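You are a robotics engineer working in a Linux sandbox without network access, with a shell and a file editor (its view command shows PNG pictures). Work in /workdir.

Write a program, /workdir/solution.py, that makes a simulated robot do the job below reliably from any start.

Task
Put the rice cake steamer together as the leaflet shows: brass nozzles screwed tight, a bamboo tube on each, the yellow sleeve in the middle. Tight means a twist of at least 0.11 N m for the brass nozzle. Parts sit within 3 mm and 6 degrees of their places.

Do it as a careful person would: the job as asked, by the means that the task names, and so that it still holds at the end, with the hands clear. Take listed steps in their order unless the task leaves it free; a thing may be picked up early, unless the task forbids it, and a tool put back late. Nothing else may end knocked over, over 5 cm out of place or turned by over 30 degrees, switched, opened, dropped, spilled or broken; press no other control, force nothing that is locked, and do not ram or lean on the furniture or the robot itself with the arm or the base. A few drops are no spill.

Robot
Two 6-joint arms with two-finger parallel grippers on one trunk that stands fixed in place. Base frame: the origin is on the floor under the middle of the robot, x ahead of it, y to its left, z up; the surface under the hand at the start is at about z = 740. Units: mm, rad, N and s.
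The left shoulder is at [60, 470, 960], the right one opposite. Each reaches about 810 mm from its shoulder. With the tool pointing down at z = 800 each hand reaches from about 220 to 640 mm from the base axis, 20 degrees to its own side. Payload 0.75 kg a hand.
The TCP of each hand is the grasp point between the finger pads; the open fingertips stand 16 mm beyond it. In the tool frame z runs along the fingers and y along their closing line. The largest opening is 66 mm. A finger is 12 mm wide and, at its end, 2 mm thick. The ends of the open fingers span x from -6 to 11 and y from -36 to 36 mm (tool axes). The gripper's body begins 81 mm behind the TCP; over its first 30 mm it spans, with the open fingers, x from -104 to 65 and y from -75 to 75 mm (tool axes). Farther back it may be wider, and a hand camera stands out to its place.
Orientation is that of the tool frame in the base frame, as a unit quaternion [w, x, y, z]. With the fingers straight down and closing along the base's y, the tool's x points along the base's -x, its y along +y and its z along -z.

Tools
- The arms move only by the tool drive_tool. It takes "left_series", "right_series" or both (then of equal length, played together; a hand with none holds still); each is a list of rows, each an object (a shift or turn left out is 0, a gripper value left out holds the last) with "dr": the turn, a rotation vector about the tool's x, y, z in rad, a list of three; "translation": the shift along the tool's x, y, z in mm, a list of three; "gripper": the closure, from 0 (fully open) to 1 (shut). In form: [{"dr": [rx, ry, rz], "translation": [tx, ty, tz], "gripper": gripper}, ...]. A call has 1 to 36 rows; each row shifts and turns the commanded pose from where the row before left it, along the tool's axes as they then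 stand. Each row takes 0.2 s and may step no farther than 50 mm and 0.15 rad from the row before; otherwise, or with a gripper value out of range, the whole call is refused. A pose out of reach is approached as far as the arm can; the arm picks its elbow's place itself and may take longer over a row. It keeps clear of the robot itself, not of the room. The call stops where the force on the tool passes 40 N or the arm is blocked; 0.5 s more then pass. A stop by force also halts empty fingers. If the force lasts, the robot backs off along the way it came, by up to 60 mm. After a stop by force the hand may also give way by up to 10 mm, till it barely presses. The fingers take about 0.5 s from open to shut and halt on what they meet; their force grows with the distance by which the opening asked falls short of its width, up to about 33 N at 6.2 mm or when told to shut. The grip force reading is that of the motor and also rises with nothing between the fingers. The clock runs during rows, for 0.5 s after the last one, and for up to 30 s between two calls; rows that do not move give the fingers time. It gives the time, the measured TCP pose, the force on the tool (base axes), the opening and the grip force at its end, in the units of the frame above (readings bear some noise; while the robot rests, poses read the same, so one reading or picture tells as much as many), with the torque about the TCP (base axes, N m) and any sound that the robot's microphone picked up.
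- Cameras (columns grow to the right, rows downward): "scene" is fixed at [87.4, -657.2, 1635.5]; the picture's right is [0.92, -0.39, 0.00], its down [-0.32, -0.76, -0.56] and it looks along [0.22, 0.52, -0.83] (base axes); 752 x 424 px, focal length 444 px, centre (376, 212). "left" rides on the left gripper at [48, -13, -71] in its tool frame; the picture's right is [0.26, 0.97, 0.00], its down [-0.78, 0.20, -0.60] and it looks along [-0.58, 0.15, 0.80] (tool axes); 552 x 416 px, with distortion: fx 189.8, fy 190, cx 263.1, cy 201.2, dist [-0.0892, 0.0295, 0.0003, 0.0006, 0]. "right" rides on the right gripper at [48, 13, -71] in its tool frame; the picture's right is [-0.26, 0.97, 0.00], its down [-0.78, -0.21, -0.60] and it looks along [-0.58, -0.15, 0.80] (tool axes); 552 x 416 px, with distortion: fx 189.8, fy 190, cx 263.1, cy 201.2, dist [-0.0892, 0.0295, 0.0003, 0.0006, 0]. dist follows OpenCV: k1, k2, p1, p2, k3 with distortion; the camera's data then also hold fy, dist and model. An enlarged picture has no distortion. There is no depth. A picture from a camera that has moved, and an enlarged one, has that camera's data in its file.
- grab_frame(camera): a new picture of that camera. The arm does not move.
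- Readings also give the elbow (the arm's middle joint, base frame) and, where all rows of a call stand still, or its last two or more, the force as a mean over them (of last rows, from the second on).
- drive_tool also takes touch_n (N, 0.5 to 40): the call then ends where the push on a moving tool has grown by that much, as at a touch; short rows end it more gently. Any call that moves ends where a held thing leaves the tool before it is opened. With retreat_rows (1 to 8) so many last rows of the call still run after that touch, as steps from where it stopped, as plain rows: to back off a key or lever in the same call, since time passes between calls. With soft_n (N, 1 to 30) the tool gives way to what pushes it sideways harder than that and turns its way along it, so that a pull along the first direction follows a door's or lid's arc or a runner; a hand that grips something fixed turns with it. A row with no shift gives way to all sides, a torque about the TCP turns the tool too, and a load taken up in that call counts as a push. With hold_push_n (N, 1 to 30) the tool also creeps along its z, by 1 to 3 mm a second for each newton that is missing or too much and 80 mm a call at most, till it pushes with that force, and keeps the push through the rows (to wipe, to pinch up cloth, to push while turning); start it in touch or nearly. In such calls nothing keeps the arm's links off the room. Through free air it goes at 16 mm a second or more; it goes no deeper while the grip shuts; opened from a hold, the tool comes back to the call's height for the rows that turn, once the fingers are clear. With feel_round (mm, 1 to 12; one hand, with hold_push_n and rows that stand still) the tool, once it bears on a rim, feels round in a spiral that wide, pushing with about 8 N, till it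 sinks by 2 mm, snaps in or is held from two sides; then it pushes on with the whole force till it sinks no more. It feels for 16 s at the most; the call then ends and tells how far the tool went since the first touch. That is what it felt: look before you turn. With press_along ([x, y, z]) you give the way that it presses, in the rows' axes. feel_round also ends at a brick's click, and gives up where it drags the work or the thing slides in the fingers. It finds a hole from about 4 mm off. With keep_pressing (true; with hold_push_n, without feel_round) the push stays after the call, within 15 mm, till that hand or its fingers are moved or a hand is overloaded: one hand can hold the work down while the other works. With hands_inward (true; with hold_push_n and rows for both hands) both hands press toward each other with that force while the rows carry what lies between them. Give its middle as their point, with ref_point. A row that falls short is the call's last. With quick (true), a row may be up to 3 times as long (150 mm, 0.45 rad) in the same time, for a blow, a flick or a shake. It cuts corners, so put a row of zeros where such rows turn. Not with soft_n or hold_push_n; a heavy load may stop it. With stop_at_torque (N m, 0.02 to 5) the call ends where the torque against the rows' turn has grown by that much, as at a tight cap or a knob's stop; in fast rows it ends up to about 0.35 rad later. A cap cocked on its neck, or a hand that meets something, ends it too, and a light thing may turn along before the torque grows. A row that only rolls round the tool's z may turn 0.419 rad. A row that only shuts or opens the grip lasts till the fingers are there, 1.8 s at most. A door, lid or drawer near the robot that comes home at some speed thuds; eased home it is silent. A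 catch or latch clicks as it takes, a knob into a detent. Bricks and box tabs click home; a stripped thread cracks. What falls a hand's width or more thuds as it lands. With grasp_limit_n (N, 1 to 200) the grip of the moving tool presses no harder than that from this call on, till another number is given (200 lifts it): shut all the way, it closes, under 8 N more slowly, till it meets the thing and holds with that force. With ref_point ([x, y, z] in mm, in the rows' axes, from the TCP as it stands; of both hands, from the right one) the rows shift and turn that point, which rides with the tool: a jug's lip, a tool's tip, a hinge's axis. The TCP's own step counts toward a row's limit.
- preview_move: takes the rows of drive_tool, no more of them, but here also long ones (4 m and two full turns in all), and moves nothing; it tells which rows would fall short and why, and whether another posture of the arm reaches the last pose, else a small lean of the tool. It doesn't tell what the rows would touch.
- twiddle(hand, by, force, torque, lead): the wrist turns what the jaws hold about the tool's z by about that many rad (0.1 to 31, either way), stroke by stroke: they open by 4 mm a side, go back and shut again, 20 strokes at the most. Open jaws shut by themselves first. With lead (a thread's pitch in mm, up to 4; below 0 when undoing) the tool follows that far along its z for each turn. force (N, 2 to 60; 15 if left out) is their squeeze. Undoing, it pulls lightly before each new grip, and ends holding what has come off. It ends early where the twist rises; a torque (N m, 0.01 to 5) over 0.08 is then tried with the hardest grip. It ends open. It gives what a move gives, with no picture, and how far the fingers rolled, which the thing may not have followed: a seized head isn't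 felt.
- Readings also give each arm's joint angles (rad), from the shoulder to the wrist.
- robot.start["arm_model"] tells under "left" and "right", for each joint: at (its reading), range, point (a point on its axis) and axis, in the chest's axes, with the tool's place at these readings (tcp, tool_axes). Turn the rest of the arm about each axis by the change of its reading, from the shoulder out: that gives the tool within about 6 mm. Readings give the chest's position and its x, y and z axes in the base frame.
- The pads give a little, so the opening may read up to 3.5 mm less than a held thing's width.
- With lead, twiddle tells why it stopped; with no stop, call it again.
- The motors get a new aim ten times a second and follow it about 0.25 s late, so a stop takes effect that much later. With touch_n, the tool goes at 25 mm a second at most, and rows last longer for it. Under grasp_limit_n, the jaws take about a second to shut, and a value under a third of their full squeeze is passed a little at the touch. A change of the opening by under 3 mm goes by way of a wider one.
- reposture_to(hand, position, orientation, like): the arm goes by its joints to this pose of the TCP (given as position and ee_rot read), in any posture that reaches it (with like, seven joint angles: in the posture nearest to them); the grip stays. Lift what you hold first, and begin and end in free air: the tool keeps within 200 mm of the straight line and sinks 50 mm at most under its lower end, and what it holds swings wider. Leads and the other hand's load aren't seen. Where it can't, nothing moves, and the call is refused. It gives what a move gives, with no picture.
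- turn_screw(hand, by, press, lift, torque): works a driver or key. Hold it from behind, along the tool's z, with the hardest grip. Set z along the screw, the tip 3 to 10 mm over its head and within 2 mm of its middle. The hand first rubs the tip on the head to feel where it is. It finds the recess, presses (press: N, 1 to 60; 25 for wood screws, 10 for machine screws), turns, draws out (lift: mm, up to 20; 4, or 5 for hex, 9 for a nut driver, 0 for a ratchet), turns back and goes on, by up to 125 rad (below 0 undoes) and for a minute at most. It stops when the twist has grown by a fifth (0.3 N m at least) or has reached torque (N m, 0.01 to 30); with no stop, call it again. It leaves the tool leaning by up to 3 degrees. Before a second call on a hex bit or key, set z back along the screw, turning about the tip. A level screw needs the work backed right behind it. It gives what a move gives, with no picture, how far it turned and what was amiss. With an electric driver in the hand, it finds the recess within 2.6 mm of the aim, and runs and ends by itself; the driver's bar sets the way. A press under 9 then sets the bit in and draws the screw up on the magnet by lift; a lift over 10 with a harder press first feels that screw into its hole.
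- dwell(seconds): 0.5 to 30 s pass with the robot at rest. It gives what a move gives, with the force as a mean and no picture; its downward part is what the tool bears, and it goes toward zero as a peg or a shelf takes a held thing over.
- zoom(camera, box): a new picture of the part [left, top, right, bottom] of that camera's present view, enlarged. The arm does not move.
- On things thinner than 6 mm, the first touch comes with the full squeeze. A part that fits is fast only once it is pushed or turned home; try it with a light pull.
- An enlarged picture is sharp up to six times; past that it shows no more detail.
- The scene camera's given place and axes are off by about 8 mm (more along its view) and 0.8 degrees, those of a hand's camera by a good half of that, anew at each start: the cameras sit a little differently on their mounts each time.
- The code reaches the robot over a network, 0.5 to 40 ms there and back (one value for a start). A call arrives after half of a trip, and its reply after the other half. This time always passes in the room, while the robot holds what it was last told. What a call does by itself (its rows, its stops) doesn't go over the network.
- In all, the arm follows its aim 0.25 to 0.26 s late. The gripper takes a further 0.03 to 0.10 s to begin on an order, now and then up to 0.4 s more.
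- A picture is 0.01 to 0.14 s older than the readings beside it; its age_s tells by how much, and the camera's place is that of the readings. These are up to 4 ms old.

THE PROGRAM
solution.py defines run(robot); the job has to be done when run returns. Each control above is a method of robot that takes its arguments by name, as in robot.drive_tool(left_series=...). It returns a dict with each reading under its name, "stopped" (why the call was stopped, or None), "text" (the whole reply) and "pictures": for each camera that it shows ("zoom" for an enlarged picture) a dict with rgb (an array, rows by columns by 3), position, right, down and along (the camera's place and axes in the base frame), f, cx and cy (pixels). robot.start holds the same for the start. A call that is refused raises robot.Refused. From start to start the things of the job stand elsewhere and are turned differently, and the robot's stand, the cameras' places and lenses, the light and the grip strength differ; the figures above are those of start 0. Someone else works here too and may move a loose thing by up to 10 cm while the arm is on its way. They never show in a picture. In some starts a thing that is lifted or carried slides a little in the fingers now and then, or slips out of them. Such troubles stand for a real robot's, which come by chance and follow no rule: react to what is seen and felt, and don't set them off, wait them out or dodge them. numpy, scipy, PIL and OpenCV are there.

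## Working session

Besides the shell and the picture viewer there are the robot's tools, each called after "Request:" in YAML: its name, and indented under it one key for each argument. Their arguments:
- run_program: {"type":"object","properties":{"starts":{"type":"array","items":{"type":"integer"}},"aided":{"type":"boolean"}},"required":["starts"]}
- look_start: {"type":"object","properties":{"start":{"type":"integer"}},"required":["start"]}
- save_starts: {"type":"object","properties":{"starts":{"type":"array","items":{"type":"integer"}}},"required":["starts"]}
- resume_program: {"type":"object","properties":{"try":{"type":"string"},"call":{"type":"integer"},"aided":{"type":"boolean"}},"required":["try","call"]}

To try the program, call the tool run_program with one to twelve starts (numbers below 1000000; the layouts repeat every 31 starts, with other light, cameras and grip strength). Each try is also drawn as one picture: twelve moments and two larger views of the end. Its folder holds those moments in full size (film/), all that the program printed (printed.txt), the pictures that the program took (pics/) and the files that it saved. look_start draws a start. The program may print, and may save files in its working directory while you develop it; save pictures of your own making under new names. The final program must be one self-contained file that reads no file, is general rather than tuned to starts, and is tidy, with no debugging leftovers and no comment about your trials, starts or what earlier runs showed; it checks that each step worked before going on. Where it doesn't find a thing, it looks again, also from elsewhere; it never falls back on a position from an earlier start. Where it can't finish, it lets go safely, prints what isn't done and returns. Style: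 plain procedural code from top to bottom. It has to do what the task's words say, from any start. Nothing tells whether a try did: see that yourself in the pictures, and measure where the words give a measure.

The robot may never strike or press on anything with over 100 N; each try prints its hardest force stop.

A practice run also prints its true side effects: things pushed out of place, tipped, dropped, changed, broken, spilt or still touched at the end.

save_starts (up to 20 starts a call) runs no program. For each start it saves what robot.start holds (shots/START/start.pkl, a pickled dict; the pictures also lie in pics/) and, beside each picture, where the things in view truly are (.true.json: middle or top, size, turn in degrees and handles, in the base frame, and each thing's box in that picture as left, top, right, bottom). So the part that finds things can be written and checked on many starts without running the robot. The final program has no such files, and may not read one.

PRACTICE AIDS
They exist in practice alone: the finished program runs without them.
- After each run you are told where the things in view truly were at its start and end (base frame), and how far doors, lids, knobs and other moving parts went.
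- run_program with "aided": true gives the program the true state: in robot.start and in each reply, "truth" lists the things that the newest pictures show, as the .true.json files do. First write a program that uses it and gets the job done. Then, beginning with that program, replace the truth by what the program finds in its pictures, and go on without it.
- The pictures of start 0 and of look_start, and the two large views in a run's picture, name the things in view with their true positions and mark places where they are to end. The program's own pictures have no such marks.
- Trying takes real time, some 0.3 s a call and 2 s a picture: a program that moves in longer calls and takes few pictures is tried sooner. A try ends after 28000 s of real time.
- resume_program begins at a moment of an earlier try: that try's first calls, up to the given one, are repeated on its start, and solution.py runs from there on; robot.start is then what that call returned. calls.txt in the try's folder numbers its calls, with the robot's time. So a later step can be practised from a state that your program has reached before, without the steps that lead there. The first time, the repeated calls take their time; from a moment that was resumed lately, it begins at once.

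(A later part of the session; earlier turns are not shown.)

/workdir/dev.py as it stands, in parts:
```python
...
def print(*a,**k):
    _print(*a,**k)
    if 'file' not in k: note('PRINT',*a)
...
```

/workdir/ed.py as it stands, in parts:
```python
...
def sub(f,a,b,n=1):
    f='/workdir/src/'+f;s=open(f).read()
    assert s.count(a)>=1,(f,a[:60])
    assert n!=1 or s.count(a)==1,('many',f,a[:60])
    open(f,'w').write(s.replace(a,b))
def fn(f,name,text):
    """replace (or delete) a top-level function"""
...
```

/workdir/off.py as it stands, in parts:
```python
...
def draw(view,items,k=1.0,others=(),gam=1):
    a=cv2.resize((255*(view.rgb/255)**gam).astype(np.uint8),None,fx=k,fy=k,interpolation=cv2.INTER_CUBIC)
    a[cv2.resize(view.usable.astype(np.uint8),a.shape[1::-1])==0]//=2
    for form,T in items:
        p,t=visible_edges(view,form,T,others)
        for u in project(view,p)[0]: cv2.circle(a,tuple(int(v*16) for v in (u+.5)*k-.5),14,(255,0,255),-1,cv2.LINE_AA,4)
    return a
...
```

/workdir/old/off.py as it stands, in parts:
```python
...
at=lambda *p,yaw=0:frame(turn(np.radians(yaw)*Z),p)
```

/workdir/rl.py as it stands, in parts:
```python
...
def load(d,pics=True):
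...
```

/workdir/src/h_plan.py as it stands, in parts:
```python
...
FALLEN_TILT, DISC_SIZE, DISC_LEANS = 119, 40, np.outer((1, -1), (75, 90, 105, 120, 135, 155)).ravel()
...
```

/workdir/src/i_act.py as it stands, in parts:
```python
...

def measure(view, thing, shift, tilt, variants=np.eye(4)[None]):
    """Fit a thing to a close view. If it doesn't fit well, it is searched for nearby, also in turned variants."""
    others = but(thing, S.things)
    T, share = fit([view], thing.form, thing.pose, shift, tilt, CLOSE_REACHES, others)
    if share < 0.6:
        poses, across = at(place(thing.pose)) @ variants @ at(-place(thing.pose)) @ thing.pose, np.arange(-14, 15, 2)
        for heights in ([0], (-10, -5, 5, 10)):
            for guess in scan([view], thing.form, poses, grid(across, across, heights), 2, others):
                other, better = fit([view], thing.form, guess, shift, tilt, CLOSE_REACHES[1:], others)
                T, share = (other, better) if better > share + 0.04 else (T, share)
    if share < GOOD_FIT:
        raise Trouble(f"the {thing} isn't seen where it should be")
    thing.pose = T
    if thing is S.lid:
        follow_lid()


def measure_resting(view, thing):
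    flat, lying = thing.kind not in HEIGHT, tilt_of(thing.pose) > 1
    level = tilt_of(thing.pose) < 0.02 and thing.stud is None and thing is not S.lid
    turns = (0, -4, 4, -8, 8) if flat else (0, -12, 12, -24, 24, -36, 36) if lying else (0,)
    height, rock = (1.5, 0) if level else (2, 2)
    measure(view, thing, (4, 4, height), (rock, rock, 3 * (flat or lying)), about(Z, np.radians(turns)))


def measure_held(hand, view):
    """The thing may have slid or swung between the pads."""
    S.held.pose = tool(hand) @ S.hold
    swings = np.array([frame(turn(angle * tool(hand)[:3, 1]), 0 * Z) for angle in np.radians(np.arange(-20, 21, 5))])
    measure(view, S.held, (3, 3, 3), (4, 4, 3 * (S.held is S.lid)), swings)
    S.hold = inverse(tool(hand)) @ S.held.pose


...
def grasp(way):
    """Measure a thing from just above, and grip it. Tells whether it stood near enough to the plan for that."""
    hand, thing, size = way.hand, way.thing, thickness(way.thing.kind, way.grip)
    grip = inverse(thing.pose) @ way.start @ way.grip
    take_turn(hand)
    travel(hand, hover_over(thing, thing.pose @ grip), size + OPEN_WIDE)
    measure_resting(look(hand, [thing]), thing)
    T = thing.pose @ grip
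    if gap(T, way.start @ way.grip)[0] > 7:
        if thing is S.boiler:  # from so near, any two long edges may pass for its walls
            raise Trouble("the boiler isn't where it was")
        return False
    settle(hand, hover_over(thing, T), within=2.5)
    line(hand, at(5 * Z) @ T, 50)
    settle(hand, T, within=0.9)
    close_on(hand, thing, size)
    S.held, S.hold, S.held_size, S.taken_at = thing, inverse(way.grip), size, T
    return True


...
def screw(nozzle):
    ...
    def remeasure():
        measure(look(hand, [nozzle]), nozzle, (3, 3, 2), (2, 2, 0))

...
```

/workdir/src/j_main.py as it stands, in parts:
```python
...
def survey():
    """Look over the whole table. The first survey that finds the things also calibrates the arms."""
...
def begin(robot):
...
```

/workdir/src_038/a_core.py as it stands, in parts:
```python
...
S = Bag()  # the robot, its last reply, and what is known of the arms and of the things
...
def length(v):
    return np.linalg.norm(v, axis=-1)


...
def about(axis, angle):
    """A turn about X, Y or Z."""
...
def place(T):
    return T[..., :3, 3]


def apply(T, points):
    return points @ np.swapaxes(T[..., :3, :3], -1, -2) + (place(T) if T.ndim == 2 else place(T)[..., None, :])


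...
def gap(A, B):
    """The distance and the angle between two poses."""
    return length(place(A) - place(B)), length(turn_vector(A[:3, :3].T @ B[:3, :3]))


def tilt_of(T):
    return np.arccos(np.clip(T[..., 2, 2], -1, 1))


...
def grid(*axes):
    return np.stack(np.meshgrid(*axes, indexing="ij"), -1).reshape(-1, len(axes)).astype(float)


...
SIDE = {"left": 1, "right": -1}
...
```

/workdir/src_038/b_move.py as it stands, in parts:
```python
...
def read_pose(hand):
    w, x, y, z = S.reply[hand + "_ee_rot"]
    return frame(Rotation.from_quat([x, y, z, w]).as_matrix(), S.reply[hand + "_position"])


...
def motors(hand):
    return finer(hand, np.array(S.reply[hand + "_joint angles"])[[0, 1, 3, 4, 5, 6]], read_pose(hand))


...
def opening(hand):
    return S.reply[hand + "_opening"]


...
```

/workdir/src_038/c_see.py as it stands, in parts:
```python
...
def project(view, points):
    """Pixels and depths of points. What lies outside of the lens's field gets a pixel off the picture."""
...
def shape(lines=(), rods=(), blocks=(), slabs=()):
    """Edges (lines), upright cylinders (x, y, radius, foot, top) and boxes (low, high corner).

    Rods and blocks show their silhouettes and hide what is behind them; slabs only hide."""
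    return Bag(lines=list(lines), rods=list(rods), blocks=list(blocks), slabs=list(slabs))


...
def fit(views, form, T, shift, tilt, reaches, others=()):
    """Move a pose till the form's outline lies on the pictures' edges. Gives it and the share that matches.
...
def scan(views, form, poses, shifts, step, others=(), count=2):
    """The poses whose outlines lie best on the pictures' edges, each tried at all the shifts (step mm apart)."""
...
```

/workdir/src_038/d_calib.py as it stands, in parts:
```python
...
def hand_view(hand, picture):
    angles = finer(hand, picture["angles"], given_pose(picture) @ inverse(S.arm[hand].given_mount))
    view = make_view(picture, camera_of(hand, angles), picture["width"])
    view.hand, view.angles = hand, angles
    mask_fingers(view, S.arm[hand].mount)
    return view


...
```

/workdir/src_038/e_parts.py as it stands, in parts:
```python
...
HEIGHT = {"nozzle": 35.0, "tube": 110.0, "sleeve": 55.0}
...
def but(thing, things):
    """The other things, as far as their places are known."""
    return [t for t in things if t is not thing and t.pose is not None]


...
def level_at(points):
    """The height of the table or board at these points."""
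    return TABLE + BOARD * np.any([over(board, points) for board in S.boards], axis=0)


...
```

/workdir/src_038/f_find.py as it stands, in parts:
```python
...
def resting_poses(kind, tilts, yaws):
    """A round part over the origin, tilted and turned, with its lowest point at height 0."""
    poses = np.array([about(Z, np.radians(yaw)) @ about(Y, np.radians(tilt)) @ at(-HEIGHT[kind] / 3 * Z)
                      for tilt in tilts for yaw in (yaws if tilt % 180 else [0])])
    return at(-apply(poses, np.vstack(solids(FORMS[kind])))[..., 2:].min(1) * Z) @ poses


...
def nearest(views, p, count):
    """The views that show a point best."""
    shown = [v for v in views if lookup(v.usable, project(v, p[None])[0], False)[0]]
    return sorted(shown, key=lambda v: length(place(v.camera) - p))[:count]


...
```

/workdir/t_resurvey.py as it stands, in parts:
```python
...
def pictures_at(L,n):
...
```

```bash
cd /workdir && cat runs/040_start3/trace.txt | cut -c1-220; echo; cat runs/040_start22/trace.txt | cut -c1-220; cat t_resurvey.py t_views.py
```

```text
61 79s SURVEY 0 [[-0.8, -0.3, 0.0, 2.5, 1.1, -1.7], [0.6, 0.1, -0.0, -2.0, -0.6, -0.1]]
61 79s     boiler None [439.7  23.8 740. ] z[0. 0.] yaw87.0
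61 79s     lid None [505.8 318.8 750. ] z[0. 0.] yaw89.4
61 79s     red sleeve None [ 282.1 -304.2  740. ] z[0. 0.] yaw0.0
61 79s     green sleeve None [ 471.3 -412.3  740. ] z[0. 0.] yaw0.0
61 79s     yellow sleeve None [ 396.6 -335.9  750. ] z[0. 0.] yaw0.0
61 79s     bamboo tube None [588.3  49.3 740. ] z[0. 0.] yaw-0.0
61 79s     bamboo tube None [ 311.5 -168.   750. ] z[0. 0.] yaw-0.0
61 79s     bamboo tube None [ 538.7 -208.1  740. ] z[0. 0.] yaw-0.0
61 79s     brass nozzle None [359.8 353.4 750. ] z[0. 0.] yaw-0.0
61 79s     brass nozzle None [316.1 -97.1 740. ] z[0. 0.] yaw0.0
61 79s     brass nozzle None [330.1  24.3 740. ] z[0. 0.] yaw-0.0
61 79s  grasp left brass nozzle lean 60 cost 5.7 [359.8 353.4 750. ] z[0. 0.] yaw50.0 to [382.4 368.8 785.6] z[-36.3 -43.2] yaw50.0
65 107s   meas brass nozzle [359.  355.  750.2] z[-0.  0.] yaw-0.0 d [-0.8  1.6  0.2] 0.83 TRUE [359, 354, 767] 6 T0
70 112s   gripped True 16.9 33.1
138 208s SURVEY 0 [[-0.8, -0.3, 0.0, 2.5, 1.1, -1.7], [0.6, 0.1, -0.0, -2.0, -0.6, -0.1]]
138 208s     boiler None [439.5  24.  740. ] z[0. 0.] yaw87.0
138 208s     lid None [506.2 318.9 750. ] z[0. 0.] yaw89.4
138 208s     red sleeve None [ 282.3 -304.2  740. ] z[0. 0.] yaw0.0
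138 208s     green sleeve None [ 470.9 -412.5  740. ] z[0. 0.] yaw0.0
138 208s     yellow sleeve None [ 396.7 -336.1  750. ] z[0. 0.] yaw0.0
138 208s     bamboo tube None [588.8  49.6 740. ] z[0. 0.] yaw-0.0
138 208s     bamboo tube None [ 311.4 -167.9  750. ] z[0. 0.] yaw-0.0
138 208s     bamboo tube None [ 539.  -208.1  740. ] z[0. 0.] yaw-0.0
138 208s     brass nozzle None [383.6 344.4 769.9] z[-31.1  48.1] yaw121.6
138 208s     brass nozzle None [316.  -97.2 740. ] z[0. 0.] yaw0.0
138 208s     brass nozzle None [329.9  24.1 740. ] z[0. 0.] yaw-0.0
138 208s SIZE 40
138 208s  grasp left brass nozzle lean 75 cost 15.1 [383.6 344.4 769.9] z[-31.1  48.1] yaw-159.0 to [371.4 353.8 762.8] z[17.6 30.5] yaw60.0
143 221s   meas brass nozzle [383.6 344.4 769.9] z[-31.1  48.1] yaw121.6 d [0. 0. 0.] 0.27 TRUE [375, 352, 764] 129 T118
143 221s PRINT trouble the brass nozzle isn't seen where it should be
206 306s SURVEY 1 [[-0.8, -0.3, 0.0, 2.5, 1.1, -1.7], [0.6, 0.1, -0.0, -2.0, -0.6, -0.1]]
206 306s     boiler None [439.3  25.2 740. ] z[0. 0.] yaw87.2
206 306s     lid None [505.9 318.5 750. ] z[0. 0.] yaw89.4
206 306s     red sleeve None [ 282.2 -304.3  740. ] z[0. 0.] yaw0.0
206 306s     green sleeve None [ 470.6 -412.2  740. ] z[0. 0.] yaw0.0
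206 306s     yellow sleeve None [ 396.7 -336.4  750. ] z[0. 0.] yaw0.0
206 306s     bamboo tube None [588.6  49.4 740. ] z[0. 0.] yaw-0.0
206 306s     bamboo tube None [ 311.2 -167.1  750. ] z[0. 0.] yaw-0.0
206 306s     bamboo tube None [ 539.3 -208.1  740. ] z[0. 0.] yaw-0.0
206 306s     brass nozzle None [383.1 352.9 742.9] z[-9.1  1.7] yaw180.0
206 306s     brass nozzle None [315.8 -97.2 740. ] z[0. 0.] yaw0.0
206 306s     brass nozzle None [330.  24. 740.] z[0. 0.] yaw-0.0

61 78s SURVEY 0 [[0.3, -0.0, -0.1, -1.2, -1.9, -0.4], [1.2, 0.2, -0.1, -3.8, 0.3, -0.5]]
61 78s     boiler None [491.3 -74.2 740. ] z[0. 0.] yaw90.3
61 78s     lid None [471.7 220.8 750. ] z[0. 0.] yaw89.2
61 78s     red sleeve None [ 473.4 -281.3  750. ] z[0. 0.] yaw0.0
61 78s     green sleeve None [ 433.5 -358.   750. ] z[0. 0.] yaw0.0
61 78s     yellow sleeve None [ 350.8 -285.   750. ] z[0. 0.] yaw-0.0
61 78s     bamboo tube None [ 402.  -102.2  740. ] z[0. 0.] yaw-0.0
61 78s     bamboo tube None [ 314.9 -133.4  740. ] z[0. 0.] yaw0.0
61 78s     bamboo tube None [ 320.3 -193.1  740. ] z[0. 0.] yaw-0.0
61 78s     brass nozzle None [308.2 347.6 750. ] z[0. 0.] yaw-0.0
61 78s     brass nozzle None [278.6 100.8 740. ] z[0. 0.] yaw0.1
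61 78s     brass nozzle None [307.4  14.1 740. ] z[0. 0.] yaw0.0
61 78s  grasp left brass nozzle lean 60 cost 4.5 [308.2 347.6 750. ] z[0. 0.] yaw-130.0 to [371.1 259.2 785.6] z[19.3 53. ] yaw-110.0
65 106s   meas brass nozzle [306.8 347.6 750.4] z[-0. -0.] yaw-0.0 d [-1.4  0.1  0.4] 0.88 TRUE [308, 346, 767] -100 T0
69 111s   gripped True 16.8 33.5
137 204s SURVEY 0 [[0.3, -0.0, -0.1, -1.2, -1.9, -0.4], [1.2, 0.2, -0.1, -3.8, 0.3, -0.5]]
137 204s     boiler None [490.3 -74.1 740. ] z[0. 0.] yaw89.9
137 204s     lid None [471.7 220.9 750. ] z[0. 0.] yaw89.3
137 204s     red sleeve None [ 473.1 -281.5  750. ] z[0. 0.] yaw-0.0
137 204s     green sleeve None [ 433.1 -357.7  750. ] z[0. 0.] yaw0.0
137 204s     yellow sleeve None [ 350.6 -285.4  750. ] z[0. 0.] yaw-0.0
137 204s     bamboo tube None [ 401.5 -102.5  740. ] z[0. 0.] yaw0.0
137 204s     bamboo tube None [ 315.1 -133.5  740. ] z[0. 0.] yaw0.0
137 204s     bamboo tube None [ 320.  -193.1  740. ] z[0. 0.] yaw0.0
137 204s     brass nozzle None [369.8 264.  773.1] z[-8.6 50.4] yaw-84.1
137 204s     brass nozzle None [278.3 101.5 740. ] z[0. 0.] yaw0.1
137 204s     brass nozzle None [307.4  13.8 740. ] z[0. 0.] yaw-0.0
137 204s SIZE 40
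137 204s  grasp left brass nozzle lean 90 cost 14.5 [369.8 264.  773.1] z[-8.6 50.4] yaw-80.3 to [347.5 306.7 762.8] z[-12.1 -33.1] yaw-110.0
142 217s   meas brass nozzle [368.7 266.5 771.3] z[-8.9 50.1] yaw-83.9 d [-1.2  2.5 -1.8] 0.83 TRUE [366, 277, 764] -115 T118
147 223s   gripped True 38.0 32.3
153 236s   meas brass nozzle [347.6 307.5 777.4] z[-12.  -33.4] yaw-109.7 d [ 0.9  1.6 -0.4] 0.93 TRUE [345, 295, 791] -89 T38
157 240s   lowered 0.4 in 4 at entry 1.2 end 1.2 [-3.3, 0.0, 2.3]
161 244s   meas brass nozzle [348.6 312.2 750.2] z[-0. -0.] yaw-110.0 d [ 2.2 11.8  0.2] 0.88 TRUE [349, 310, 767] -89 T0
exec(open('t_views.py').read())
def surveys(run):
    L=load(run,False);cks=sorted(int(f[2:-4]) for f in os.listdir('runs/'+run) if f.startswith('ck'));out=[]
    for line in open(f'runs/{run}/trace.txt'):
        m=re.match(r'(\d+) \d+s SURVEY (\d+)',line)
        if m and int(m[2]) and any(c<int(m[1]) for c in cks): out.append((int(m[1]),int(m[2]),max(c for c in cks if c<int(m[1]))))
    return L,out
def pictures_at(L,n):
    P={h:[] for h in SIDE};i=n
    while L[i][0]!='zoom' and i>0 and sum(map(len,P.values()))<20 and i>n-66:
        name,k,r=L[i]
        if name=='grab_frame':
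            S.reply=L[i-1][2];h=k['camera'];pic=dict(r['pictures'][h]);pic['rgb']=cv2.imdecode(pic['rgb'],1)
            P[h].append({**pic,"angles": motors(h), "width": opening(h), "tool": read_pose(h)})
        i-=1
    return P
def truth_at(L,n):
    th={}
    for i in range(n-62,n+1):
        if L[i][0]=='grab_frame':
            for u in L[i][2].get('truth',[]): th[(u['name'],tuple(np.round(np.array(u['centre'])/6)))]=u
    return list(th.values())
def miss(t,tr):
    c=[u for u in tr if u['name'].endswith(t.kind) and (t.colour or '') in u['name']]
    return min([length(middle(t)[:2]-u['centre'][:2]) for u in c]+[999]) if t.pose is not None else -1
# collect (view, kind, pose, true) for all logged close measurements
exec(open('t_ck.py').read())
import re,os
def collect(run,want):
    L=load(run,False);cks=sorted(int(f[2:-4]) for f in os.listdir('runs/'+run) if f.startswith('ck'))
    ck(run,cks[0]);out=[]
    for line in open(f'runs/{run}/trace.txt'):
        m=re.match(r'(\d+) \d+s +meas (\w+ )?(\w+) \[(.*?)\] z\[(.*?)\] yaw(\S+) d \[.*?\] (\S+) TRUE \[(.*?)\] (\S+) T(\d+)',line)
        if not m or m[3]!=want: continue
        n=int(m[1]);p=np.array(m[4].split(),float);z=np.radians(np.array(m[5].split(),float))
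        if float(m[7])<0.45 or int(m[10])>4: continue
        name,k,r=L[n];S.reply=L[n-1][2];h=k['camera'];pic=dict(r['pictures']['zoom'])
        pic['rgb']=cv2.imdecode(pic['rgb'],1) if pic['rgb'].ndim<3 else pic['rgb']
        v=hand_view(h,{**pic,"angles": motors(h), "width": opening(h), "tool": read_pose(h)})
        T=at(p)@about(Y,z[0])@about(X,-z[1])@about(Z,D(float(m[6])))
        out.append(Bag(view=v,T=T,true=np.array(m[8].split(','),float),n=n,run=run,held=opening(h)<40,share=float(m[7])))
    return out
```

```bash
cd /workdir && cat t_ck.py; cat src/d_calib.py | sed -n 1,70p; ls runs/040_start3 runs/040_start22 | head -40; grep -l "nozzle.* T1[01][0-9]\|nozzle.* T[89][0-9]" runs/*/trace.txt; grep -h "brass nozzle None" runs/*/trace.txt | awk '{print}' | grep -v "z\[ *-\?[0-9]\.[0-9]\? \+-\?[0-9]\.[0-9]\? *\]" | head -50; ls runs/*/log.pkl | wc -l
```

```text
exec(open('off.py').read())
def setstate(d):
    al=[]
    for v in d.pop('all'): t=Thing(v['kind'],v['colour']);vars(t).update(v);al.append(t)
    vars(S).update(d);S.things,S.boards=al[:-2],al[-2:];S.boiler,S.lid=al[:2];S.held=None;S.surveyed=True
    for a in S.arm.values(): vars(a).setdefault('shunned',[]);vars(a).setdefault('idle_twists',[])
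    vars(S).setdefault('troubles',0);vars(S).setdefault('hand','left')
def ck(run,n): setstate(pickle.load(open(f'runs/{run}/ck{n}.pkl','rb')))
def plot(name='m.png',extra=()):
    im=np.full((700,1300,3),255,np.uint8)
    def px(p): return np.c_[650-p[:,1],850-p[:,0]].astype(np.int32)
    for t in S.boards+but(None,S.things):
        col={'red':(0,0,255),'green':(0,160,0),'yellow':(0,200,255),'brass':(0,100,150),'bamboo':(100,180,200)}.get(t.colour,(0,0,0))
        for pc in solids(t.form): cv2.polylines(im,[cv2.convexHull(px(apply(t.pose,pc)))],True,col,1+(t.kind in HEIGHT))
    for c in S.clutter: cv2.polylines(im,[cv2.convexHull(px(c))],True,(200,0,200),1)
    for h in SIDE: cv2.circle(im,tuple(int(v) for v in px(shoulder(h)[None])[0]),572,(200,200,200),1)
    for c in extra:
        for u in px(c): cv2.circle(im,tuple(int(v) for v in u),1,(255,0,0),-1)
    cv2.imwrite(name,im)


# ---------------------------------------------------------------- where the cameras and the hands truly are

# One finger in the tool's axes, y counted from half of the opening: three edges, and solids that cover it.
FINGER_EDGES = [[(-3.0, 0.3, 13), (-23.05, 6.0, -40)], [(7.9, 3.4, 13.3), (16.54, 22.44, -30)],
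                [(-0.3, 0.05, 16), (5.9, 0.2, 16)]]
FINGER_HULLS = [[(-1.8, 0, 16), (7.4, 0.2, 16), (7.4, 2.2, 16), (16.5, 22.4, -30), (19, 7, -45), (-30, 7.5, -56),
                 (-20, 30, -45)],
                [(16.5, 8, -30), (20, 22, -33), (20, 44, -37), (24, 44, -48), (24, 8, -48), (-30, 7.5, -56),
                 (-30, 7, -85), (10, 7, -80), (10, 50, -75)]]
# The likely size of an arm's errors: of its joints, of its camera's place and turn, and of its shoulder's place.
SPREAD = np.r_[np.radians([0.12, 0.25, 0.25, 2.5, 1.5, 3]), [0.4] * 3, np.radians([0.2] * 3), 0.7, 0.7, 1.2]
WITH_FOREARM = np.array([-0.325, -0.1, 0, 0, 0, 0])  # errors that go with an error in the forearm's roll


def given_pose(picture):
    axes = np.array([picture["right"], picture["down"], picture["along"]], float).T
    return frame(Rotation.from_matrix(axes).as_matrix(), picture["position"])


def finger_points(points, side, width):
    return (np.array(points, float) + [0, width / 2, 0]) * [1, side, 1]


def finger_edges(width):
    return [stroke(*finger_points(edge, side, width), 1.5) for side in (1, -1) for edge in FINGER_EDGES]


def mask_fingers(view, mount):
    seen_from_tool = Bag(**{**vars(view), "camera": mount})
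    mask = np.zeros(view.usable.shape, np.uint8)
    for side in (1, -1):
        for hull in FINGER_HULLS:
            tips = finger_points(hull, side, view.width)
            shares = np.linspace(0, 1, 5)[:, None, None, None]
            cloud = (tips + shares * (tips[:, None] - tips)).reshape(-1, 3)
            cv2.fillConvexPoly(mask, cv2.convexHull(np.rint(project(seen_from_tool, cloud)[0]).astype(np.int32)), 1)
    margin = 2 * int(view.f[0] / 70) + 1
    view.usable = cv2.dilate(mask, np.ones((margin, margin), np.uint8)) == 0


def camera_of(hand, angles):
    """The true pose of a hand's camera at these motor angles."""
    return forward(hand, angles + S.arm[hand].offsets) @ S.arm[hand].mount


def hand_view(hand, picture):
    angles = finer(hand, picture["angles"], given_pose(picture) @ inverse(S.arm[hand].given_mount))
    view = make_view(picture, camera_of(hand, angles), picture["width"])
    view.hand, view.angles = hand, angles
    mask_fingers(view, S.arm[hand].mount)
    return view


def snapshot(hand, box=None):
    """A picture of a hand's camera, or of a part of its field, with the arm at rest."""
    S.reply = S.robot.dwell(seconds=0.5)
    if box is None:
        picture = S.robot.grab_frame(camera=hand)["pictures"][hand]
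    else:
        picture = S.robot.zoom(camera=hand, box=[int(side) for side in box])["pictures"]["zoom"]
    return {**picture, "angles": motors(hand), "width": opening(hand), "tool": read_pose(hand)}


def find_mount(hand, pictures):
    """Find the camera's pose on the hand from the open fingers: they alone stay put in all pictures."""
    arm, given = S.arm[hand], np.array([inverse(p["tool"]) @ given_pose(p) for p in pictures])
    arm.given_mount = nominal = frame(Rotation.from_matrix(given[:, :3, :3]).mean().as_matrix(), place(given).mean(0))
    steady = np.percentile(np.array([p["rgb"] for p in pictures]), 70, axis=0).astype(np.uint8)
runs/040_start22:
calls.txt
d0065_nozzle.jpg
d0142_nozzle.jpg
d0153_nozzle.jpg
d0161_nozzle.jpg
film
film.png
log.pkl
pics
printed.txt
solution.py
trace.txt

runs/040_start3:
calls.txt
d0065_nozzle.jpg
d0143_nozzle.jpg
film
film.png
log.pkl
pics
printed.txt
solution.py
trace.txt
runs/027_start6/trace.txt
runs/028_start43/trace.txt
runs/028_start45/trace.txt
runs/040_start22/trace.txt
runs/040_start3/trace.txt
63 80s     brass nozzle None [337.  466.6 746. ] z[-19.5   2.2] yaw180.0
1183 1311s     brass nozzle None [337.6 467.  746.7] z[-19.4   2.4] yaw180.0
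1567 1729s     brass nozzle None [337.1 467.1 746.7] z[-19.4   2. ] yaw180.0
2772 3021s     brass nozzle None [337.1 466.3 746.6] z[-18.9   2.3] yaw180.0
3461 3745s     brass nozzle None [337.1 466.6 746.6] z[-19.    2.2] yaw180.0
3879 4200s     brass nozzle None [337.1 466.6 746.6] z[-19.    2.2] yaw180.0
3941 4286s     brass nozzle None [337.3 466.3 746.8] z[-19.6   1.9] yaw180.0
4029 4424s     brass nozzle None [337.3 466.3 746.8] z[-19.6   1.9] yaw180.0
4091 4517s     brass nozzle None [337.3 465.6 746.5] z[-18.5   3. ] yaw179.9
4179 4655s     brass nozzle None [337.8 466.6 746.4] z[-17.8   1.5] yaw179.9
63 80s     brass nozzle None [403.8 416.3 747.8] z[-2.6 23.2] yaw89.9
63 80s     brass nozzle None [384.9 135.9 745.6] z[-16.6  -1.9] yaw179.9
252 365s     brass nozzle None [403.6 416.2 748.2] z[-2.7 23.6] yaw89.9
252 365s     brass nozzle None [385.  135.8 745.9] z[-16.9  -1.2] yaw179.9
63 81s     brass nozzle None [315.6 242.3 747.3] z[-15.8   3. ] yaw179.8
635 815s     brass nozzle None [315.1 242.  745.9] z[-14.8   2.3] yaw179.8
733 959s     brass nozzle None [315.2 241.8 746. ] z[-15.    3.2] yaw179.8
801 1069s     brass nozzle None [314.9 242.2 746.3] z[-14.3   3.6] yaw179.8
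869 1180s     brass nozzle None [315.  241.9 746.4] z[-14.4   4.3] yaw179.8
937 1283s     brass nozzle None [315.3 241.5 746.1] z[-15.9   5.4] yaw179.9
63 81s     brass nozzle None [323.7 310.7 750.8] z[-20.7  -3.5] yaw180.0
125 191s     brass nozzle None [327.3 311.3 747.9] z[-21.1  -2.7] yaw180.0
63 82s     brass nozzle None [337.  466.7 745.7] z[-19.    1.9] yaw180.0
63 80s     brass nozzle None [457.3 355.9 747. ] z[ 5.6 20.3] yaw90.0
63 82s     brass nozzle None [336.6 224.2 746.1] z[-15.8   2.4] yaw-179.9
63 81s     brass nozzle None [316.3 241.9 746.7] z[-16.3   3.8] yaw135.5
63 82s     brass nozzle None [323.8 311.7 749.8] z[-20.9  -2.5] yaw180.0
126 193s     brass nozzle None [326.8 312.2 747.4] z[-21.3  -2.4] yaw180.0
63 81s     brass nozzle None [337.2 466.5 745.3] z[-19.8   2.6] yaw180.0
63 80s     brass nozzle None [457.2 355.9 747.1] z[ 5.5 20. ] yaw90.0
158 233s     brass nozzle None [457.3 355.8 747.3] z[ 5.9 20.2] yaw90.0
63 81s     brass nozzle None [337.2 224.3 745.8] z[-15.8   2. ] yaw-179.9
63 82s     brass nozzle None [324.1 311.4 749.7] z[-20.9  -2.6] yaw180.0
126 193s     brass nozzle None [327.2 311.4 747.5] z[-20.9  -2.3] yaw180.0
246 416s     brass nozzle None [327.9 311.9 748.2] z[-19.7  -3.6] yaw-179.9
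602 941s     brass nozzle None [328.4 311.9 747.6] z[-19.7  -2.4] yaw-180.0
61 79s     brass nozzle None [402.2 417.9 747.6] z[-3.2 22. ] yaw90.0
61 79s     brass nozzle None [383.5 136.9 745.7] z[-16.3  -1.7] yaw179.9
61 80s     brass nozzle None [317.7 242.6 745.7] z[-16.    2.6] yaw179.9
237 366s     brass nozzle None [317.5 242.4 745.6] z[-16.1   2.3] yaw179.9
376 548s     brass nozzle None [285.3 402.8 817.1] z[56.9 -6.6] yaw-9.1
450 678s     brass nozzle None [312.3 213.  763. ] z[ -7.8 -51.4] yaw84.2
61 80s     brass nozzle None [316.6 318.1 747.3] z[-21.   -2.2] yaw180.0
61 80s     brass nozzle None [337.8 467.2 747. ] z[-20.    1.5] yaw180.0
535 748s     brass nozzle None [394.8  95.9 813.6] z[15.1 12.1] yaw45.0
614 885s     brass nozzle None [417.6 181.7 745.6] z[ -1.1 -16.2] yaw-90.0
706 1020s     brass nozzle None [379.4  97.7 813.5] z[-11.3  11.4] yaw135.0
61 79s     brass nozzle None [452.1 361.5 747.1] z[ 1.9 16.9] yaw90.1
567 777s     brass nozzle None [399.6  61.9 812.2] z[ 3.2 18.5] yaw90.0
648 905s     brass nozzle None [410.8 180.9 773. ] z[  1.4 -52.2] yaw83.4
79
```

```bash
cd /workdir && cat off.py; cat ed.py; python - <<'E'
from ed import *
f='src/i_act.py'
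sub(f,'''def measure(view, thing, shift, tilt, variants=np.eye(4)[None]):
    """Fit a thing to a close view. If it doesn't fit well, it is searched for nearby, also in turned variants."""
''','''def turned(T, turns):
    return at(place(T)) @ turns @ at(-place(T)) @ T


def measure(view, thing, shift, tilt, poses):
    """Fit a thing to a close view. If it doesn't fit well, it is searched for near each of these poses."""
''')
sub(f,'''        poses, across = at(place(thing.pose)) @ variants @ at(-place(thing.pose)) @ thing.pose, np.arange(-14, 15, 2)
''','''        across = np.arange(-14, 15, 2)
''')
fn(f,'measure_resting','''def measure_resting(view, thing):
    """A loose nozzle is also sought standing and lying to all sides, as these look alike from afar."""
    flat, lying = thing.kind not in HEIGHT, tilt_of(thing.pose) > 1
    level = tilt_of(thing.pose) < 0.02 and thing.stud is None and thing is not S.lid
    turns = (0, -4, 4, -8, 8) if flat else (0, -12, 12, -24, 24, -36, 36) if lying else (0,)
    poses, spin = turned(thing.pose, about(Z, np.radians(turns))), 3 * (flat or lying)
    if thing.kind == "nozzle" and thing.stud is None:
        x, y, _ = centre = apply(thing.pose, HEIGHT["nozzle"] / 3 * Z)
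        otherwise = resting_poses("nozzle", [FALLEN_TILT] + [0] * (not level), range(0, 360, 15))
        poses, spin = np.vstack([poses, at([x, y, level_at(centre)]) @ otherwise]), 3
    height, rock = (1.5, 0) if level else (2, 2)
    measure(view, thing, (4, 4, height), (rock, rock, spin), poses)
''')
sub(f,'''(4, 4, 3 * (S.held is S.lid)), swings)''','''(4, 4, 3 * (S.held is S.lid)), turned(S.held.pose, swings))''')
sub(f,'''nozzle, (3, 3, 2), (2, 2, 0))''','''nozzle, (3, 3, 2), (2, 2, 0), [nozzle.pose])''')
sub(f,'''    if gap(T, way.start @ way.grip)[0] > 7:
''','''    far, angle = gap(T, way.start @ way.grip)
    if far > 7 or angle > 0.3:
''')
E
grep -n "measure(" src/*.py; grep -n "turned" src/*.py
```

```text
import glob,json,pickle,sys,time
for _f in sorted(glob.glob('/workdir/src/*.py')): exec(compile(open(_f).read(),_f,'exec'))
from rl import load
from mont import mont
np.set_printoptions(suppress=True,precision=2,linewidth=200)
D=np.radians
SV=[0,1,2,4,5,6,7,8,9,11,14,15]
def draw(view,items,k=1.0,others=(),gam=1):
    a=cv2.resize((255*(view.rgb/255)**gam).astype(np.uint8),None,fx=k,fy=k,interpolation=cv2.INTER_CUBIC)
    a[cv2.resize(view.usable.astype(np.uint8),a.shape[1::-1])==0]//=2
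    for form,T in items:
        p,t=visible_edges(view,form,T,others)
        for u in project(view,p)[0]: cv2.circle(a,tuple(int(v*16) for v in (u+.5)*k-.5),14,(255,0,255),-1,cv2.LINE_AA,4)
    return a
def truth(s):
    th={}
    for c in ['scene','left','right']:
        for t in json.load(open(f'/workdir/shots/{s}/pics/000_{c}.true.json'))['things']: th[(t['name'],tuple(t['centre']))]=t
    out=list(th.values());nb={4:(507,288,-84),6:(420,385,-93),7:(477,439,-84)}.get(s)
    if nb: out.append(dict(name='nozzle board',centre=[*nb[:2],756],yaw=nb[2],tilt=0,size=[270,250,32],foot_top_z=[740,772]))
    return out
def shots_of(d,n=10):
    L=load(d);S.arm={h:Bag(offsets=np.zeros(6)) for h in SIDE};S.reply=L[0][2];raw={h:[] for h in SIDE}
    for nm,k,r in L:
        if 'left_opening' in r: S.reply=r
        h=k.get('camera')
        if nm=='grab_frame' and h in SIDE and len(raw[h])<n: raw[h].append({**r['pictures'][h],"angles": motors(h), "width": opening(h), "tool": read_pose(h)})
    return raw
def surveyed(d,n=10):
    raw=shots_of(d,n)
    for h in SIDE: find_mount(h,raw[h])
    views=[hand_view(h,c) for h in SIDE for c in raw[h]]
    return views,calibrate(views)
def cal(s):
    S.arm,views,spots=pickle.load(open(f'sv{s}.pkl','rb'))
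    for v in views:
        w=make_view({'rgb':v.rgb,'f':1,'cx':0,'cy':0},None,None);v.gx,v.gy,v.faint=w.gx,w.gy,w.faint
    return views,spots
def save(s,views,spots):
    pickle.dump((S.arm,[Bag(**{k:x for k,x in vars(v).items() if k not in('gx','gy')}) for v in views],spots),open(f'sv{s}.pkl','wb'))
def pp(T): return f"{np.round(T[:3,3],1)} z{np.round(np.degrees(T[:2,2]),1)} yaw{np.degrees(np.arctan2(T[1,0],T[0,0])):.1f}"
import re
def sub(f,a,b,n=1):
    f='/workdir/src/'+f;s=open(f).read()
    assert s.count(a)>=1,(f,a[:60])
    assert n!=1 or s.count(a)==1,('many',f,a[:60])
    open(f,'w').write(s.replace(a,b))
def fn(f,name,text):
    """replace (or delete) a top-level function"""
    f='/workdir/src/'+f;s=open(f).read()
    m=re.search(r'^def '+name+r'\(.*?(?=^\S|\Z)',s.replace('\ndef '+name+'(','\ndef '+name+'(',1),re.S|re.M)
    i=s.index('\ndef '+name+'(')+1
    m=re.search(r'\n\n\n(?=\S)',s[i:]);j=i+m.end() if m else len(s)
    text=text.strip('\n')
    s=s[:i]+((text+('\n\n\n' if m else '\n')) if text else '')+s[j:]
    open(f,'w').write(s.rstrip('\n')+'\n')
src/i_act.py:20:def measure(view, thing, shift, tilt, variants=np.eye(4)[None]):
src/i_act.py:42:    measure(view, thing, (4, 4, height), (rock, rock, 3 * (flat or lying)), about(Z, np.radians(turns)))
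src/i_act.py:49:    measure(view, S.held, (3, 3, 3), (4, 4, 3 * (S.held is S.lid)), swings)
src/i_act.py:281:    def remeasure():
src/i_act.py:282:        measure(look(hand, [nozzle]), nozzle, (3, 3, 2), (2, 2, 0))
src/i_act.py:286:    remeasure()
src/i_act.py:305:        remeasure()
src/b_move.py:63:    last = turned = motors(hand)
src/b_move.py:70:        turned, last = np.where(flips, last, turned), np.where(moving, q, last)
src/b_move.py:83:    arm.sag = np.where((q - turned) * way > 0.003, aim - q - way * JOINT_BAND, arm.sag)
src/e_parts.py:42:    """stud is the number of the stud that a part has been put on; turned and tight tell how far a nozzle is screwed."""
src/e_parts.py:46:        self.pose, self.stud, self.turned, self.tight = None, None, 0.0, False
src/f_find.py:161:    """A round part over the origin, tilted and turned, with its lowest point at height 0."""
src/i_act.py:21:    """Fit a thing to a close view. If it doesn't fit well, it is searched for nearby, also in turned variants."""
src/i_act.py:181:    thing.stud, thing.turned, thing.tight = None, 0.0, False
src/i_act.py:247:    nozzle.turned += angle
src/i_act.py:253:    end, twists = nozzle.turned + STROKE, [0]
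src/i_act.py:254:    while nozzle.turned < end - 0.01:
src/i_act.py:255:        step = 0.8 if nozzle.turned < FREE_TURN and twists[-1] < TWIST_SNUG else 0.27
src/i_act.py:256:        twists.append(turn_nozzle(hand, nozzle, min(step, end - nozzle.turned)))
src/i_act.py:257:        if (min(twists[-2:]) > TWIST_SNUG or twists[-1] > 1.4 * TWIST_SNUG or nozzle.turned > WHOLE_TURN
src/i_act.py:265:    end, twists = nozzle.turned + STROKE - 0.12, []
src/i_act.py:266:    while nozzle.turned < end:
src/i_act.py:289:        grip = DISC if snug or nozzle.turned > WHOLE_TURN else SPIGOT
src/i_act.py:307:        if tight and offset[2] < (0.9 if nozzle.turned > FREE_TURN else 0.6) * THREAD:Traceback (most recent call last):
  File "<stdin>", line 3, in <module>
  File "/workdir/ed.py", line 3, in sub
    f='/workdir/src/'+f;s=open(f).read()
                          ~~~~^^^
FileNotFoundError: [Errno 2] No such file or directory: '/workdir/src/src/i_act.py'
```

```bash
cd /workdir && python - <<'E'
from ed import *
f='i_act.py'
sub(f,'''def measure(view, thing, shift, tilt, variants=np.eye(4)[None]):
    """Fit a thing to a close view. If it doesn't fit well, it is searched for nearby, also in turned variants."""
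''','''def variants(T, turns):
    return at(place(T)) @ turns @ at(-place(T)) @ T


def measure(view, thing, shift, tilt, poses):
    """Fit a thing to a close view. If it doesn't fit well, it is searched for near each of these poses."""
''')
sub(f,'''        poses, across = at(place(thing.pose)) @ variants @ at(-place(thing.pose)) @ thing.pose, np.arange(-14, 15, 2)
''','''        across = np.arange(-14, 15, 2)
''')
fn(f,'measure_resting','''def measure_resting(view, thing):
    """A loose nozzle is also sought standing and lying to all sides, as these look alike from afar."""
    flat, lying = thing.kind not in HEIGHT, tilt_of(thing.pose) > 1
    level = tilt_of(thing.pose) < 0.02 and thing.stud is None and thing is not S.lid
    turns = (0, -4, 4, -8, 8) if flat else (0, -12, 12, -24, 24, -36, 36) if lying else (0,)
    poses, spin = variants(thing.pose, about(Z, np.radians(turns))), 3 * (flat or lying)
    if thing.kind == "nozzle" and thing.stud is None:
        x, y, _ = centre = apply(thing.pose, HEIGHT["nozzle"] / 3 * Z)
        otherwise = resting_poses("nozzle", [FALLEN_TILT] + [0] * (not level), range(0, 360, 15))
        poses, spin = np.vstack([poses, at([x, y, level_at(centre)]) @ otherwise]), 3
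    height, rock = (1.5, 0) if level else (2, 2)
    measure(view, thing, (4, 4, height), (rock, rock, spin), poses)
''')
sub(f,'''(4, 4, 3 * (S.held is S.lid)), swings)''','''(4, 4, 3 * (S.held is S.lid)), variants(S.held.pose, swings))''')
sub(f,'''nozzle, (3, 3, 2), (2, 2, 0))''','''nozzle, (3, 3, 2), (2, 2, 0), [nozzle.pose])''')
sub(f,'''    if gap(T, way.start @ way.grip)[0] > 7:
''','''    far, angle = gap(T, way.start @ way.grip)
    if far > 7 or angle > 0.3:
''')
E
cat > t_lying.py <<'E'
exec(open('t_resurvey.py').read())
class Replay:
    Refused=KeyError
    def __init__(s,L): s.start=L[0][2]
run=sys.argv[1];L=load(run,False)
begin(Replay(L))
def survey_pictures(h): return PICS[h]
def zoom_view(n):
    name,k,r=L[n];S.reply=L[n-1][2];h=k['camera'];pic=dict(r['pictures']['zoom']);pic['rgb']=cv2.imdecode(pic['rgb'],1)
    return hand_view(h,{**pic,"angles": motors(h), "width": opening(h), "tool": read_pose(h)})
_bf=best_fit
def best_fit(views,kind,poses,tilt,others):
    r=_bf(views,kind,poses,tilt,others)
    if kind=='nozzle' and VERB: print('   bf',len(poses),f'{r[0]:.2f}',pp(r[1]),f'tilt {np.degrees(tilt_of(r[1])):.0f}')
    return r
VERB=0
for a in sys.argv[2:]:
    n=int(a[1:]);t0=time.time()
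    if a[0]=='s':
        PICS=pictures_at(L,n);survey();VERB=1
        print(a,[pp(t.pose) for t in S.things if t.kind=='nozzle'])
    else:
        v=zoom_view(n);t=min([t for t in S.things if t.kind=='nozzle'],key=lambda t:length(place(t.pose)-place(v.camera)));b=t.pose
        try: measure_resting(v,t)
        except Trouble as e: print(e)
        print(a,pp(t.pose),np.degrees(tilt_of(t.pose)),fit([v],t.form,t.pose,(1,1,1),(1,1,1),(1,.6))[1],time.time()-t0)
        cv2.imwrite('m.png',draw(v,[(t.form,t.pose)])[...,::-1])
        if a[0]=='y': t.pose=b
E
time python t_lying.py 040_start3 s61 s138 y143 s206 z143
```

```text
s61 ['[359.9 353.4 750. ] z[0. 0.] yaw-0.0', '[316.1 -97.2 740. ] z[0. 0.] yaw0.0', '[330.2  24.2 740. ] z[0. 0.] yaw-0.0']
   bf 1 0.13 [371.8 344.3 745. ] z[-0.5  0.5] yaw0.0 tilt 1
   bf 1 0.59 [316.2 -97.3 737.4] z[-0.4  0.1] yaw0.0 tilt 0
   bf 1 0.60 [330.   24.1 738.2] z[-0.1 -0.1] yaw-0.0 tilt 0
   bf 1 0.20 [380.9 348.7 743.8] z[-0.2  2.1] yaw0.0 tilt 2
   bf 16 0.19 [382.9 352.2 740.3] z[-7.6  7.9] yaw135.0 tilt 11
   bf 31 0.24 [383.6 344.4 765. ] z[-31.2  48. ] yaw121.7 tilt 88
s138 ['[383.6 344.4 769.9] z[-31.2  48. ] yaw121.7', '[316.1 -97.3 740. ] z[0. 0.] yaw0.0', '[329.9  24.1 740. ] z[0. 0.] yaw-0.0']
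y143 [382.2 366.2 771.5] z[-26.6 -43.1] yaw59.2 117.83208404173132 0.8131117853689391 0.2706332206726074
   bf 1 0.20 [384.6 342.4 761.3] z[-29.9  48.9] yaw27.5 tilt 90
   bf 1 0.56 [315.8 -97.2 738. ] z[0.1 0. ] yaw0.0 tilt 0
   bf 1 0.51 [330.2  24.3 738.3] z[-0.6 -1.1] yaw-0.0 tilt 1
   bf 1 0.19 [382.3 352.1 745.6] z[-0.9 -2.6] yaw-0.0 tilt 3
   bf 16 0.24 [383.  352.9 742.8] z[-8.9  1.6] yaw180.0 tilt 9
   bf 31 0.24 [378.6 355.  763.3] z[ 7.2 -4.6] yaw-179.7 tilt 171
s206 ['[383.  352.9 742.8] z[-8.9  1.6] yaw180.0', '[315.9 -97.2 740. ] z[0. 0.] yaw0.0', '[330.1  23.9 740. ] z[0. 0.] yaw-0.0']
z143 [382.2 366.2 771.5] z[-26.6 -43.2] yaw59.2 117.82771878589777 0.8128740118779385 0.25430798530578613
real	0m28.397s
user	0m29.021s
sys	0m0.657s
```

```bash
cd /workdir && cat > t_ly2.py <<'E'
import sys;sys.argv=['','040_start3','s61']
exec(open('t_lying.py').read())
Tt=at([382.2,366.2,771.5])@about(Z,D(59.2+180))@about(Y,D(118))
ims=[]
for n in (138,206):
    P=pictures_at(L,n);views=[hand_view(h,p) for h in SIDE for p in P[h]]
    th=[t for t in S.things if t.kind=='nozzle'][0];others=but(th,S.things)
    print('true',_bf(views,'nozzle',[Tt],(8,8,8),others)[0], pp(_bf(views,'nozzle',[Tt],(8,8,8),others)[1]))
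    vs=nearest(views,place(Tt),6)
    for v in vs:
        u=project(v,place(Tt))[0].astype(int);a=draw(v,[(th.form,Tt)],5);c=np.zeros((300,300,3),np.uint8);b=a[max(0,5*u[1]-150):5*u[1]+150,max(0,5*u[0]-150):5*u[0]+150];c[:b.shape[0],:b.shape[1]]=b;ims.append(c)
    for step in (24,15):
      for tl in ((90,119,180),(119,)):
        poses=at([380,350,742])@resting_poses('nozzle',tl,range(0,360,step));ac=np.arange(-12,13,3);t0=time.time()
        c=scan(vs,th.form,poses,grid(ac,ac,(-8,-4,0,4,8)),3,others,6)
        print(step,tl,f'{time.time()-t0:.1f}')
        for T in c:
            F,s=fit(vs,th.form,T,(4,4,4),(8,8,8),(4,3,2,1.5),others);print('   ',pp(T),f'{s:.2f}',pp(F))
cv2.imwrite('m.png',np.vstack([np.hstack(ims[:6]),np.hstack(ims[6:])])[...,::-1])
E
time python t_ly2.py
```

```text
s61 ['[359.9 353.4 750. ] z[0. 0.] yaw-0.0', '[316.1 -97.2 740. ] z[0. 0.] yaw0.0', '[330.2  24.2 740. ] z[0. 0.] yaw-0.0']
true 0.40077397998295805 [384.5 364.5 770.6] z[-27.4 -42.8] yaw59.2
24 (90, 119, 180) 0.4
    [384.1 342.9 761.1] z[-5.2 49.8] yaw-84.0 0.20 [385.2 342.1 762.2] z[-9.8 49.5] yaw-84.1
    [389.4 343.1 761.9] z[-46.4  33.7] yaw144.0 0.21 [389.6 342.2 761.5] z[-46.5  33.5] yaw-36.0
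    [388.1 341.2 761.1] z[-25.1  43.4] yaw-60.0 0.20 [387.8 341.8 762.2] z[-27.8  40.7] yaw-59.9
    [385.1 364.8 769.1] z[-25.1 -43.4] yaw60.0 0.40 [384.5 364.5 770.5] z[-27.4 -42.8] yaw60.1
    [382.8 342.9 765.9] z[-28.6  49.6] yaw120.0 0.24 [383.5 344.3 765.2] z[-31.   48.1] yaw121.6
    [377. 353. 769.] z[0. 0.] yaw180.0 0.18 [377.8 353.7 769.4] z[2.9 0.5] yaw180.0
24 (119,) 0.3
    [384.1 342.9 761.1] z[-5.2 49.8] yaw-84.0 0.20 [385.2 342.1 762.2] z[-9.8 49.5] yaw-84.1
    [388.1 341.2 761.1] z[-25.1  43.4] yaw-60.0 0.20 [387.8 341.8 762.2] z[-27.8  40.7] yaw-59.9
    [385.1 364.8 769.1] z[-25.1 -43.4] yaw60.0 0.40 [384.5 364.5 770.5] z[-27.4 -42.8] yaw60.1
    [382.2 354.4 761.1] z[33.5 37.2] yaw-132.0 0.17 [383.  354.4 760.7] z[32.1 36.3] yaw-132.0
    [369.8 353.  769.1] z[50.1  0. ] yaw180.0 0.18 [370.3 353.3 770.2] z[50.8 -2.3] yaw-179.9
    [388.3 341.  761.1] z[-40.5  29.5] yaw-36.0 0.17 [389.  340.  760.8] z[-36.7  31.6] yaw-36.2
15 (90, 119, 180) 0.7
    [385.6 343.1 761.1] z[-13.   48.4] yaw-75.0 0.20 [386.7 343.4 759.1] z[-13.7  48. ] yaw-75.0
    [388.1 341.2 761.1] z[-25.1  43.4] yaw-60.0 0.20 [387.8 341.8 762.2] z[-27.8  40.7] yaw-59.9
    [380.  345.8 765.1] z[ 0.  50.1] yaw-90.0 0.24 [379.1 344.8 767.7] z[-1.1 50.7] yaw-90.0
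    [385.1 364.8 769.1] z[-25.1 -43.4] yaw60.0 0.40 [384.5 364.5 770.5] z[-27.4 -42.8] yaw60.1
    [387.2 339.8 765.1] z[-35.4  35.4] yaw-45.0 0.21 [386.7 340.3 767.2] z[-35.6  33.5] yaw-44.9
    [382.8 342.9 765.9] z[-28.6  49.6] yaw120.0 0.24 [383.5 344.3 765.2] z[-31.   48.1] yaw121.6
15 (119,) 0.4
    [385.6 343.1 761.1] z[-13.   48.4] yaw-75.0 0.20 [386.7 343.4 759.1] z[-13.7  48. ] yaw-75.0
    [388.1 341.2 761.1] z[-25.1  43.4] yaw-60.0 0.20 [387.8 341.8 762.2] z[-27.8  40.7] yaw-59.9
    [380.  345.8 765.1] z[ 0.  50.1] yaw-90.0 0.24 [379.1 344.8 767.7] z[-1.1 50.7] yaw-90.0
    [385.1 364.8 769.1] z[-25.1 -43.4] yaw60.0 0.40 [384.5 364.5 770.5] z[-27.4 -42.8] yaw60.1
    [387.2 339.8 765.1] z[-35.4  35.4] yaw-45.0 0.21 [386.7 340.3 767.2] z[-35.6  33.5] yaw-44.9
    [370.1 350.4 769.1] z[48.4 13. ] yaw-165.0 0.18 [370.  350.1 769.9] z[49.4 12. ] yaw-165.0
true 0.40359172162552726 [384.  364.  769.5] z[-27.8 -43.5] yaw59.3
24 (90, 119, 180) 0.4
    [377. 353. 765.] z[0. 0.] yaw180.0 0.22 [377.1 354.1 766.9] z[ 2.6 -2.8] yaw-179.9
    [375.8 353.  761.1] z[50.1  0. ] yaw180.0 0.21 [375.3 353.8 760.9] z[49.9 -1.5] yaw180.0
    [376.7 357.2 761.1] z[ 45.8 -20.4] yaw156.0 0.23 [376.1 356.7 761.4] z[ 45.6 -19.9] yaw156.0
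    [382.7 354.8 757.1] z[45.8 20.4] yaw-156.0 0.24 [381.6 356.6 758.9] z[42.6 17.3] yaw-156.2
    [369.3 357.7 757.9] z[ 52.3 -23.3] yaw-24.0 0.22 [369.  358.4 758.4] z[ 52.1 -23.3] yaw156.0
    [385.1 364.8 769.1] z[-25.1 -43.4] yaw60.0 0.41 [384.1 364.1 769.4] z[-27.9 -43.5] yaw60.2
24 (119,) 0.2
    [375.8 353.  761.1] z[50.1  0. ] yaw180.0 0.21 [375.3 353.8 760.9] z[49.9 -1.5] yaw180.0
    [376.7 354.2 761.1] z[ 45.8 -20.4] yaw156.0 0.25 [375.9 354.9 763.6] z[ 44.2 -21.9] yaw155.9
    [382.7 354.8 757.1] z[45.8 20.4] yaw-156.0 0.24 [381.6 356.6 758.9] z[42.6 17.3] yaw-156.2
    [385.1 364.8 769.1] z[-25.1 -43.4] yaw60.0 0.41 [384.1 364.1 769.4] z[-27.9 -43.5] yaw60.2
    [373.2 357.6 769.1] z[ 33.5 -37.2] yaw132.0 0.22 [373.5 356.4 769. ] z[ 37.4 -34.1] yaw131.9
    [382.2 351.4 757.1] z[33.5 37.2] yaw-132.0 0.25 [380.7 353.1 756.1] z[38. 35.] yaw-131.7
15 (90, 119, 180) 0.6
    [377. 353. 765.] z[0. 0.] yaw180.0 0.22 [377.1 354.1 766.9] z[ 2.6 -2.8] yaw-179.9
    [376.1 355.6 761.1] z[ 48.4 -13. ] yaw165.0 0.26 [375.9 355.9 759.8] z[ 47.4 -13.4] yaw165.0
    [374.2 355.1 765.1] z[ 43.4 -25.1] yaw150.0 0.25 [374.1 355.1 765.2] z[ 47.7 -21.2] yaw149.5
    [382.1 356.4 757.1] z[48.4 13. ] yaw-165.0 0.24 [381.9 356.9 758.2] z[43.4 12.8] yaw-164.9
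    [375.8 353.  761.1] z[50.1  0. ] yaw180.0 0.21 [375.3 353.8 760.9] z[49.9 -1.5] yaw180.0
    [380.2 356.9 757.1] z[43.4 25.1] yaw-150.0 0.23 [380.2 354.8 759. ] z[41.5 26.6] yaw-149.9
15 (119,) 0.3
    [376.1 355.6 761.1] z[ 48.4 -13. ] yaw165.0 0.26 [375.9 355.9 759.8] z[ 47.4 -13.4] yaw165.0
    [374.2 355.1 765.1] z[ 43.4 -25.1] yaw150.0 0.25 [374.1 355.1 765.2] z[ 47.7 -21.2] yaw149.5
    [382.1 356.4 757.1] z[48.4 13. ] yaw-165.0 0.24 [381.9 356.9 758.2] z[43.4 12.8] yaw-164.9
    [375.8 353.  761.1] z[50.1  0. ] yaw180.0 0.21 [375.3 353.8 760.9] z[49.9 -1.5] yaw180.0
    [380.2 356.9 757.1] z[43.4 25.1] yaw-150.0 0.23 [380.2 354.8 759. ] z[41.5 26.6] yaw-149.9
    [372.8 357.2 769.1] z[ 35.4 -35.4] yaw135.0 0.22 [373.1 356.2 769.5] z[ 38.6 -32.7] yaw134.9Traceback (most recent call last):
  File "/workdir/t_ly2.py", line 19, in <module>
    cv2.imwrite('m.png',np.vstack([np.hstack(ims[:6]),np.hstack(ims[6:])])[...,::-1])
                        ~~~~~~~~~^^^^^^^^^^^^^^^^^^^^^^^^^^^^^^^^^^^^^^^^^
    return _nx.concatenate(arrs, 0, dtype=dtype, casting=casting)
           ~~~~~~~~~~~~~~~^^^^^^^^^^^^^^^^^^^^^^^^^^^^^^^^^^^^^^^
ValueError: all the input array dimensions except for the concatenation axis must match exactly, but along dimension 1, the array at index 0 has size 1800 and the array at index 1 has size 1500

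real	0m22.995s
user	0m23.709s
sys	0m0.604s
```

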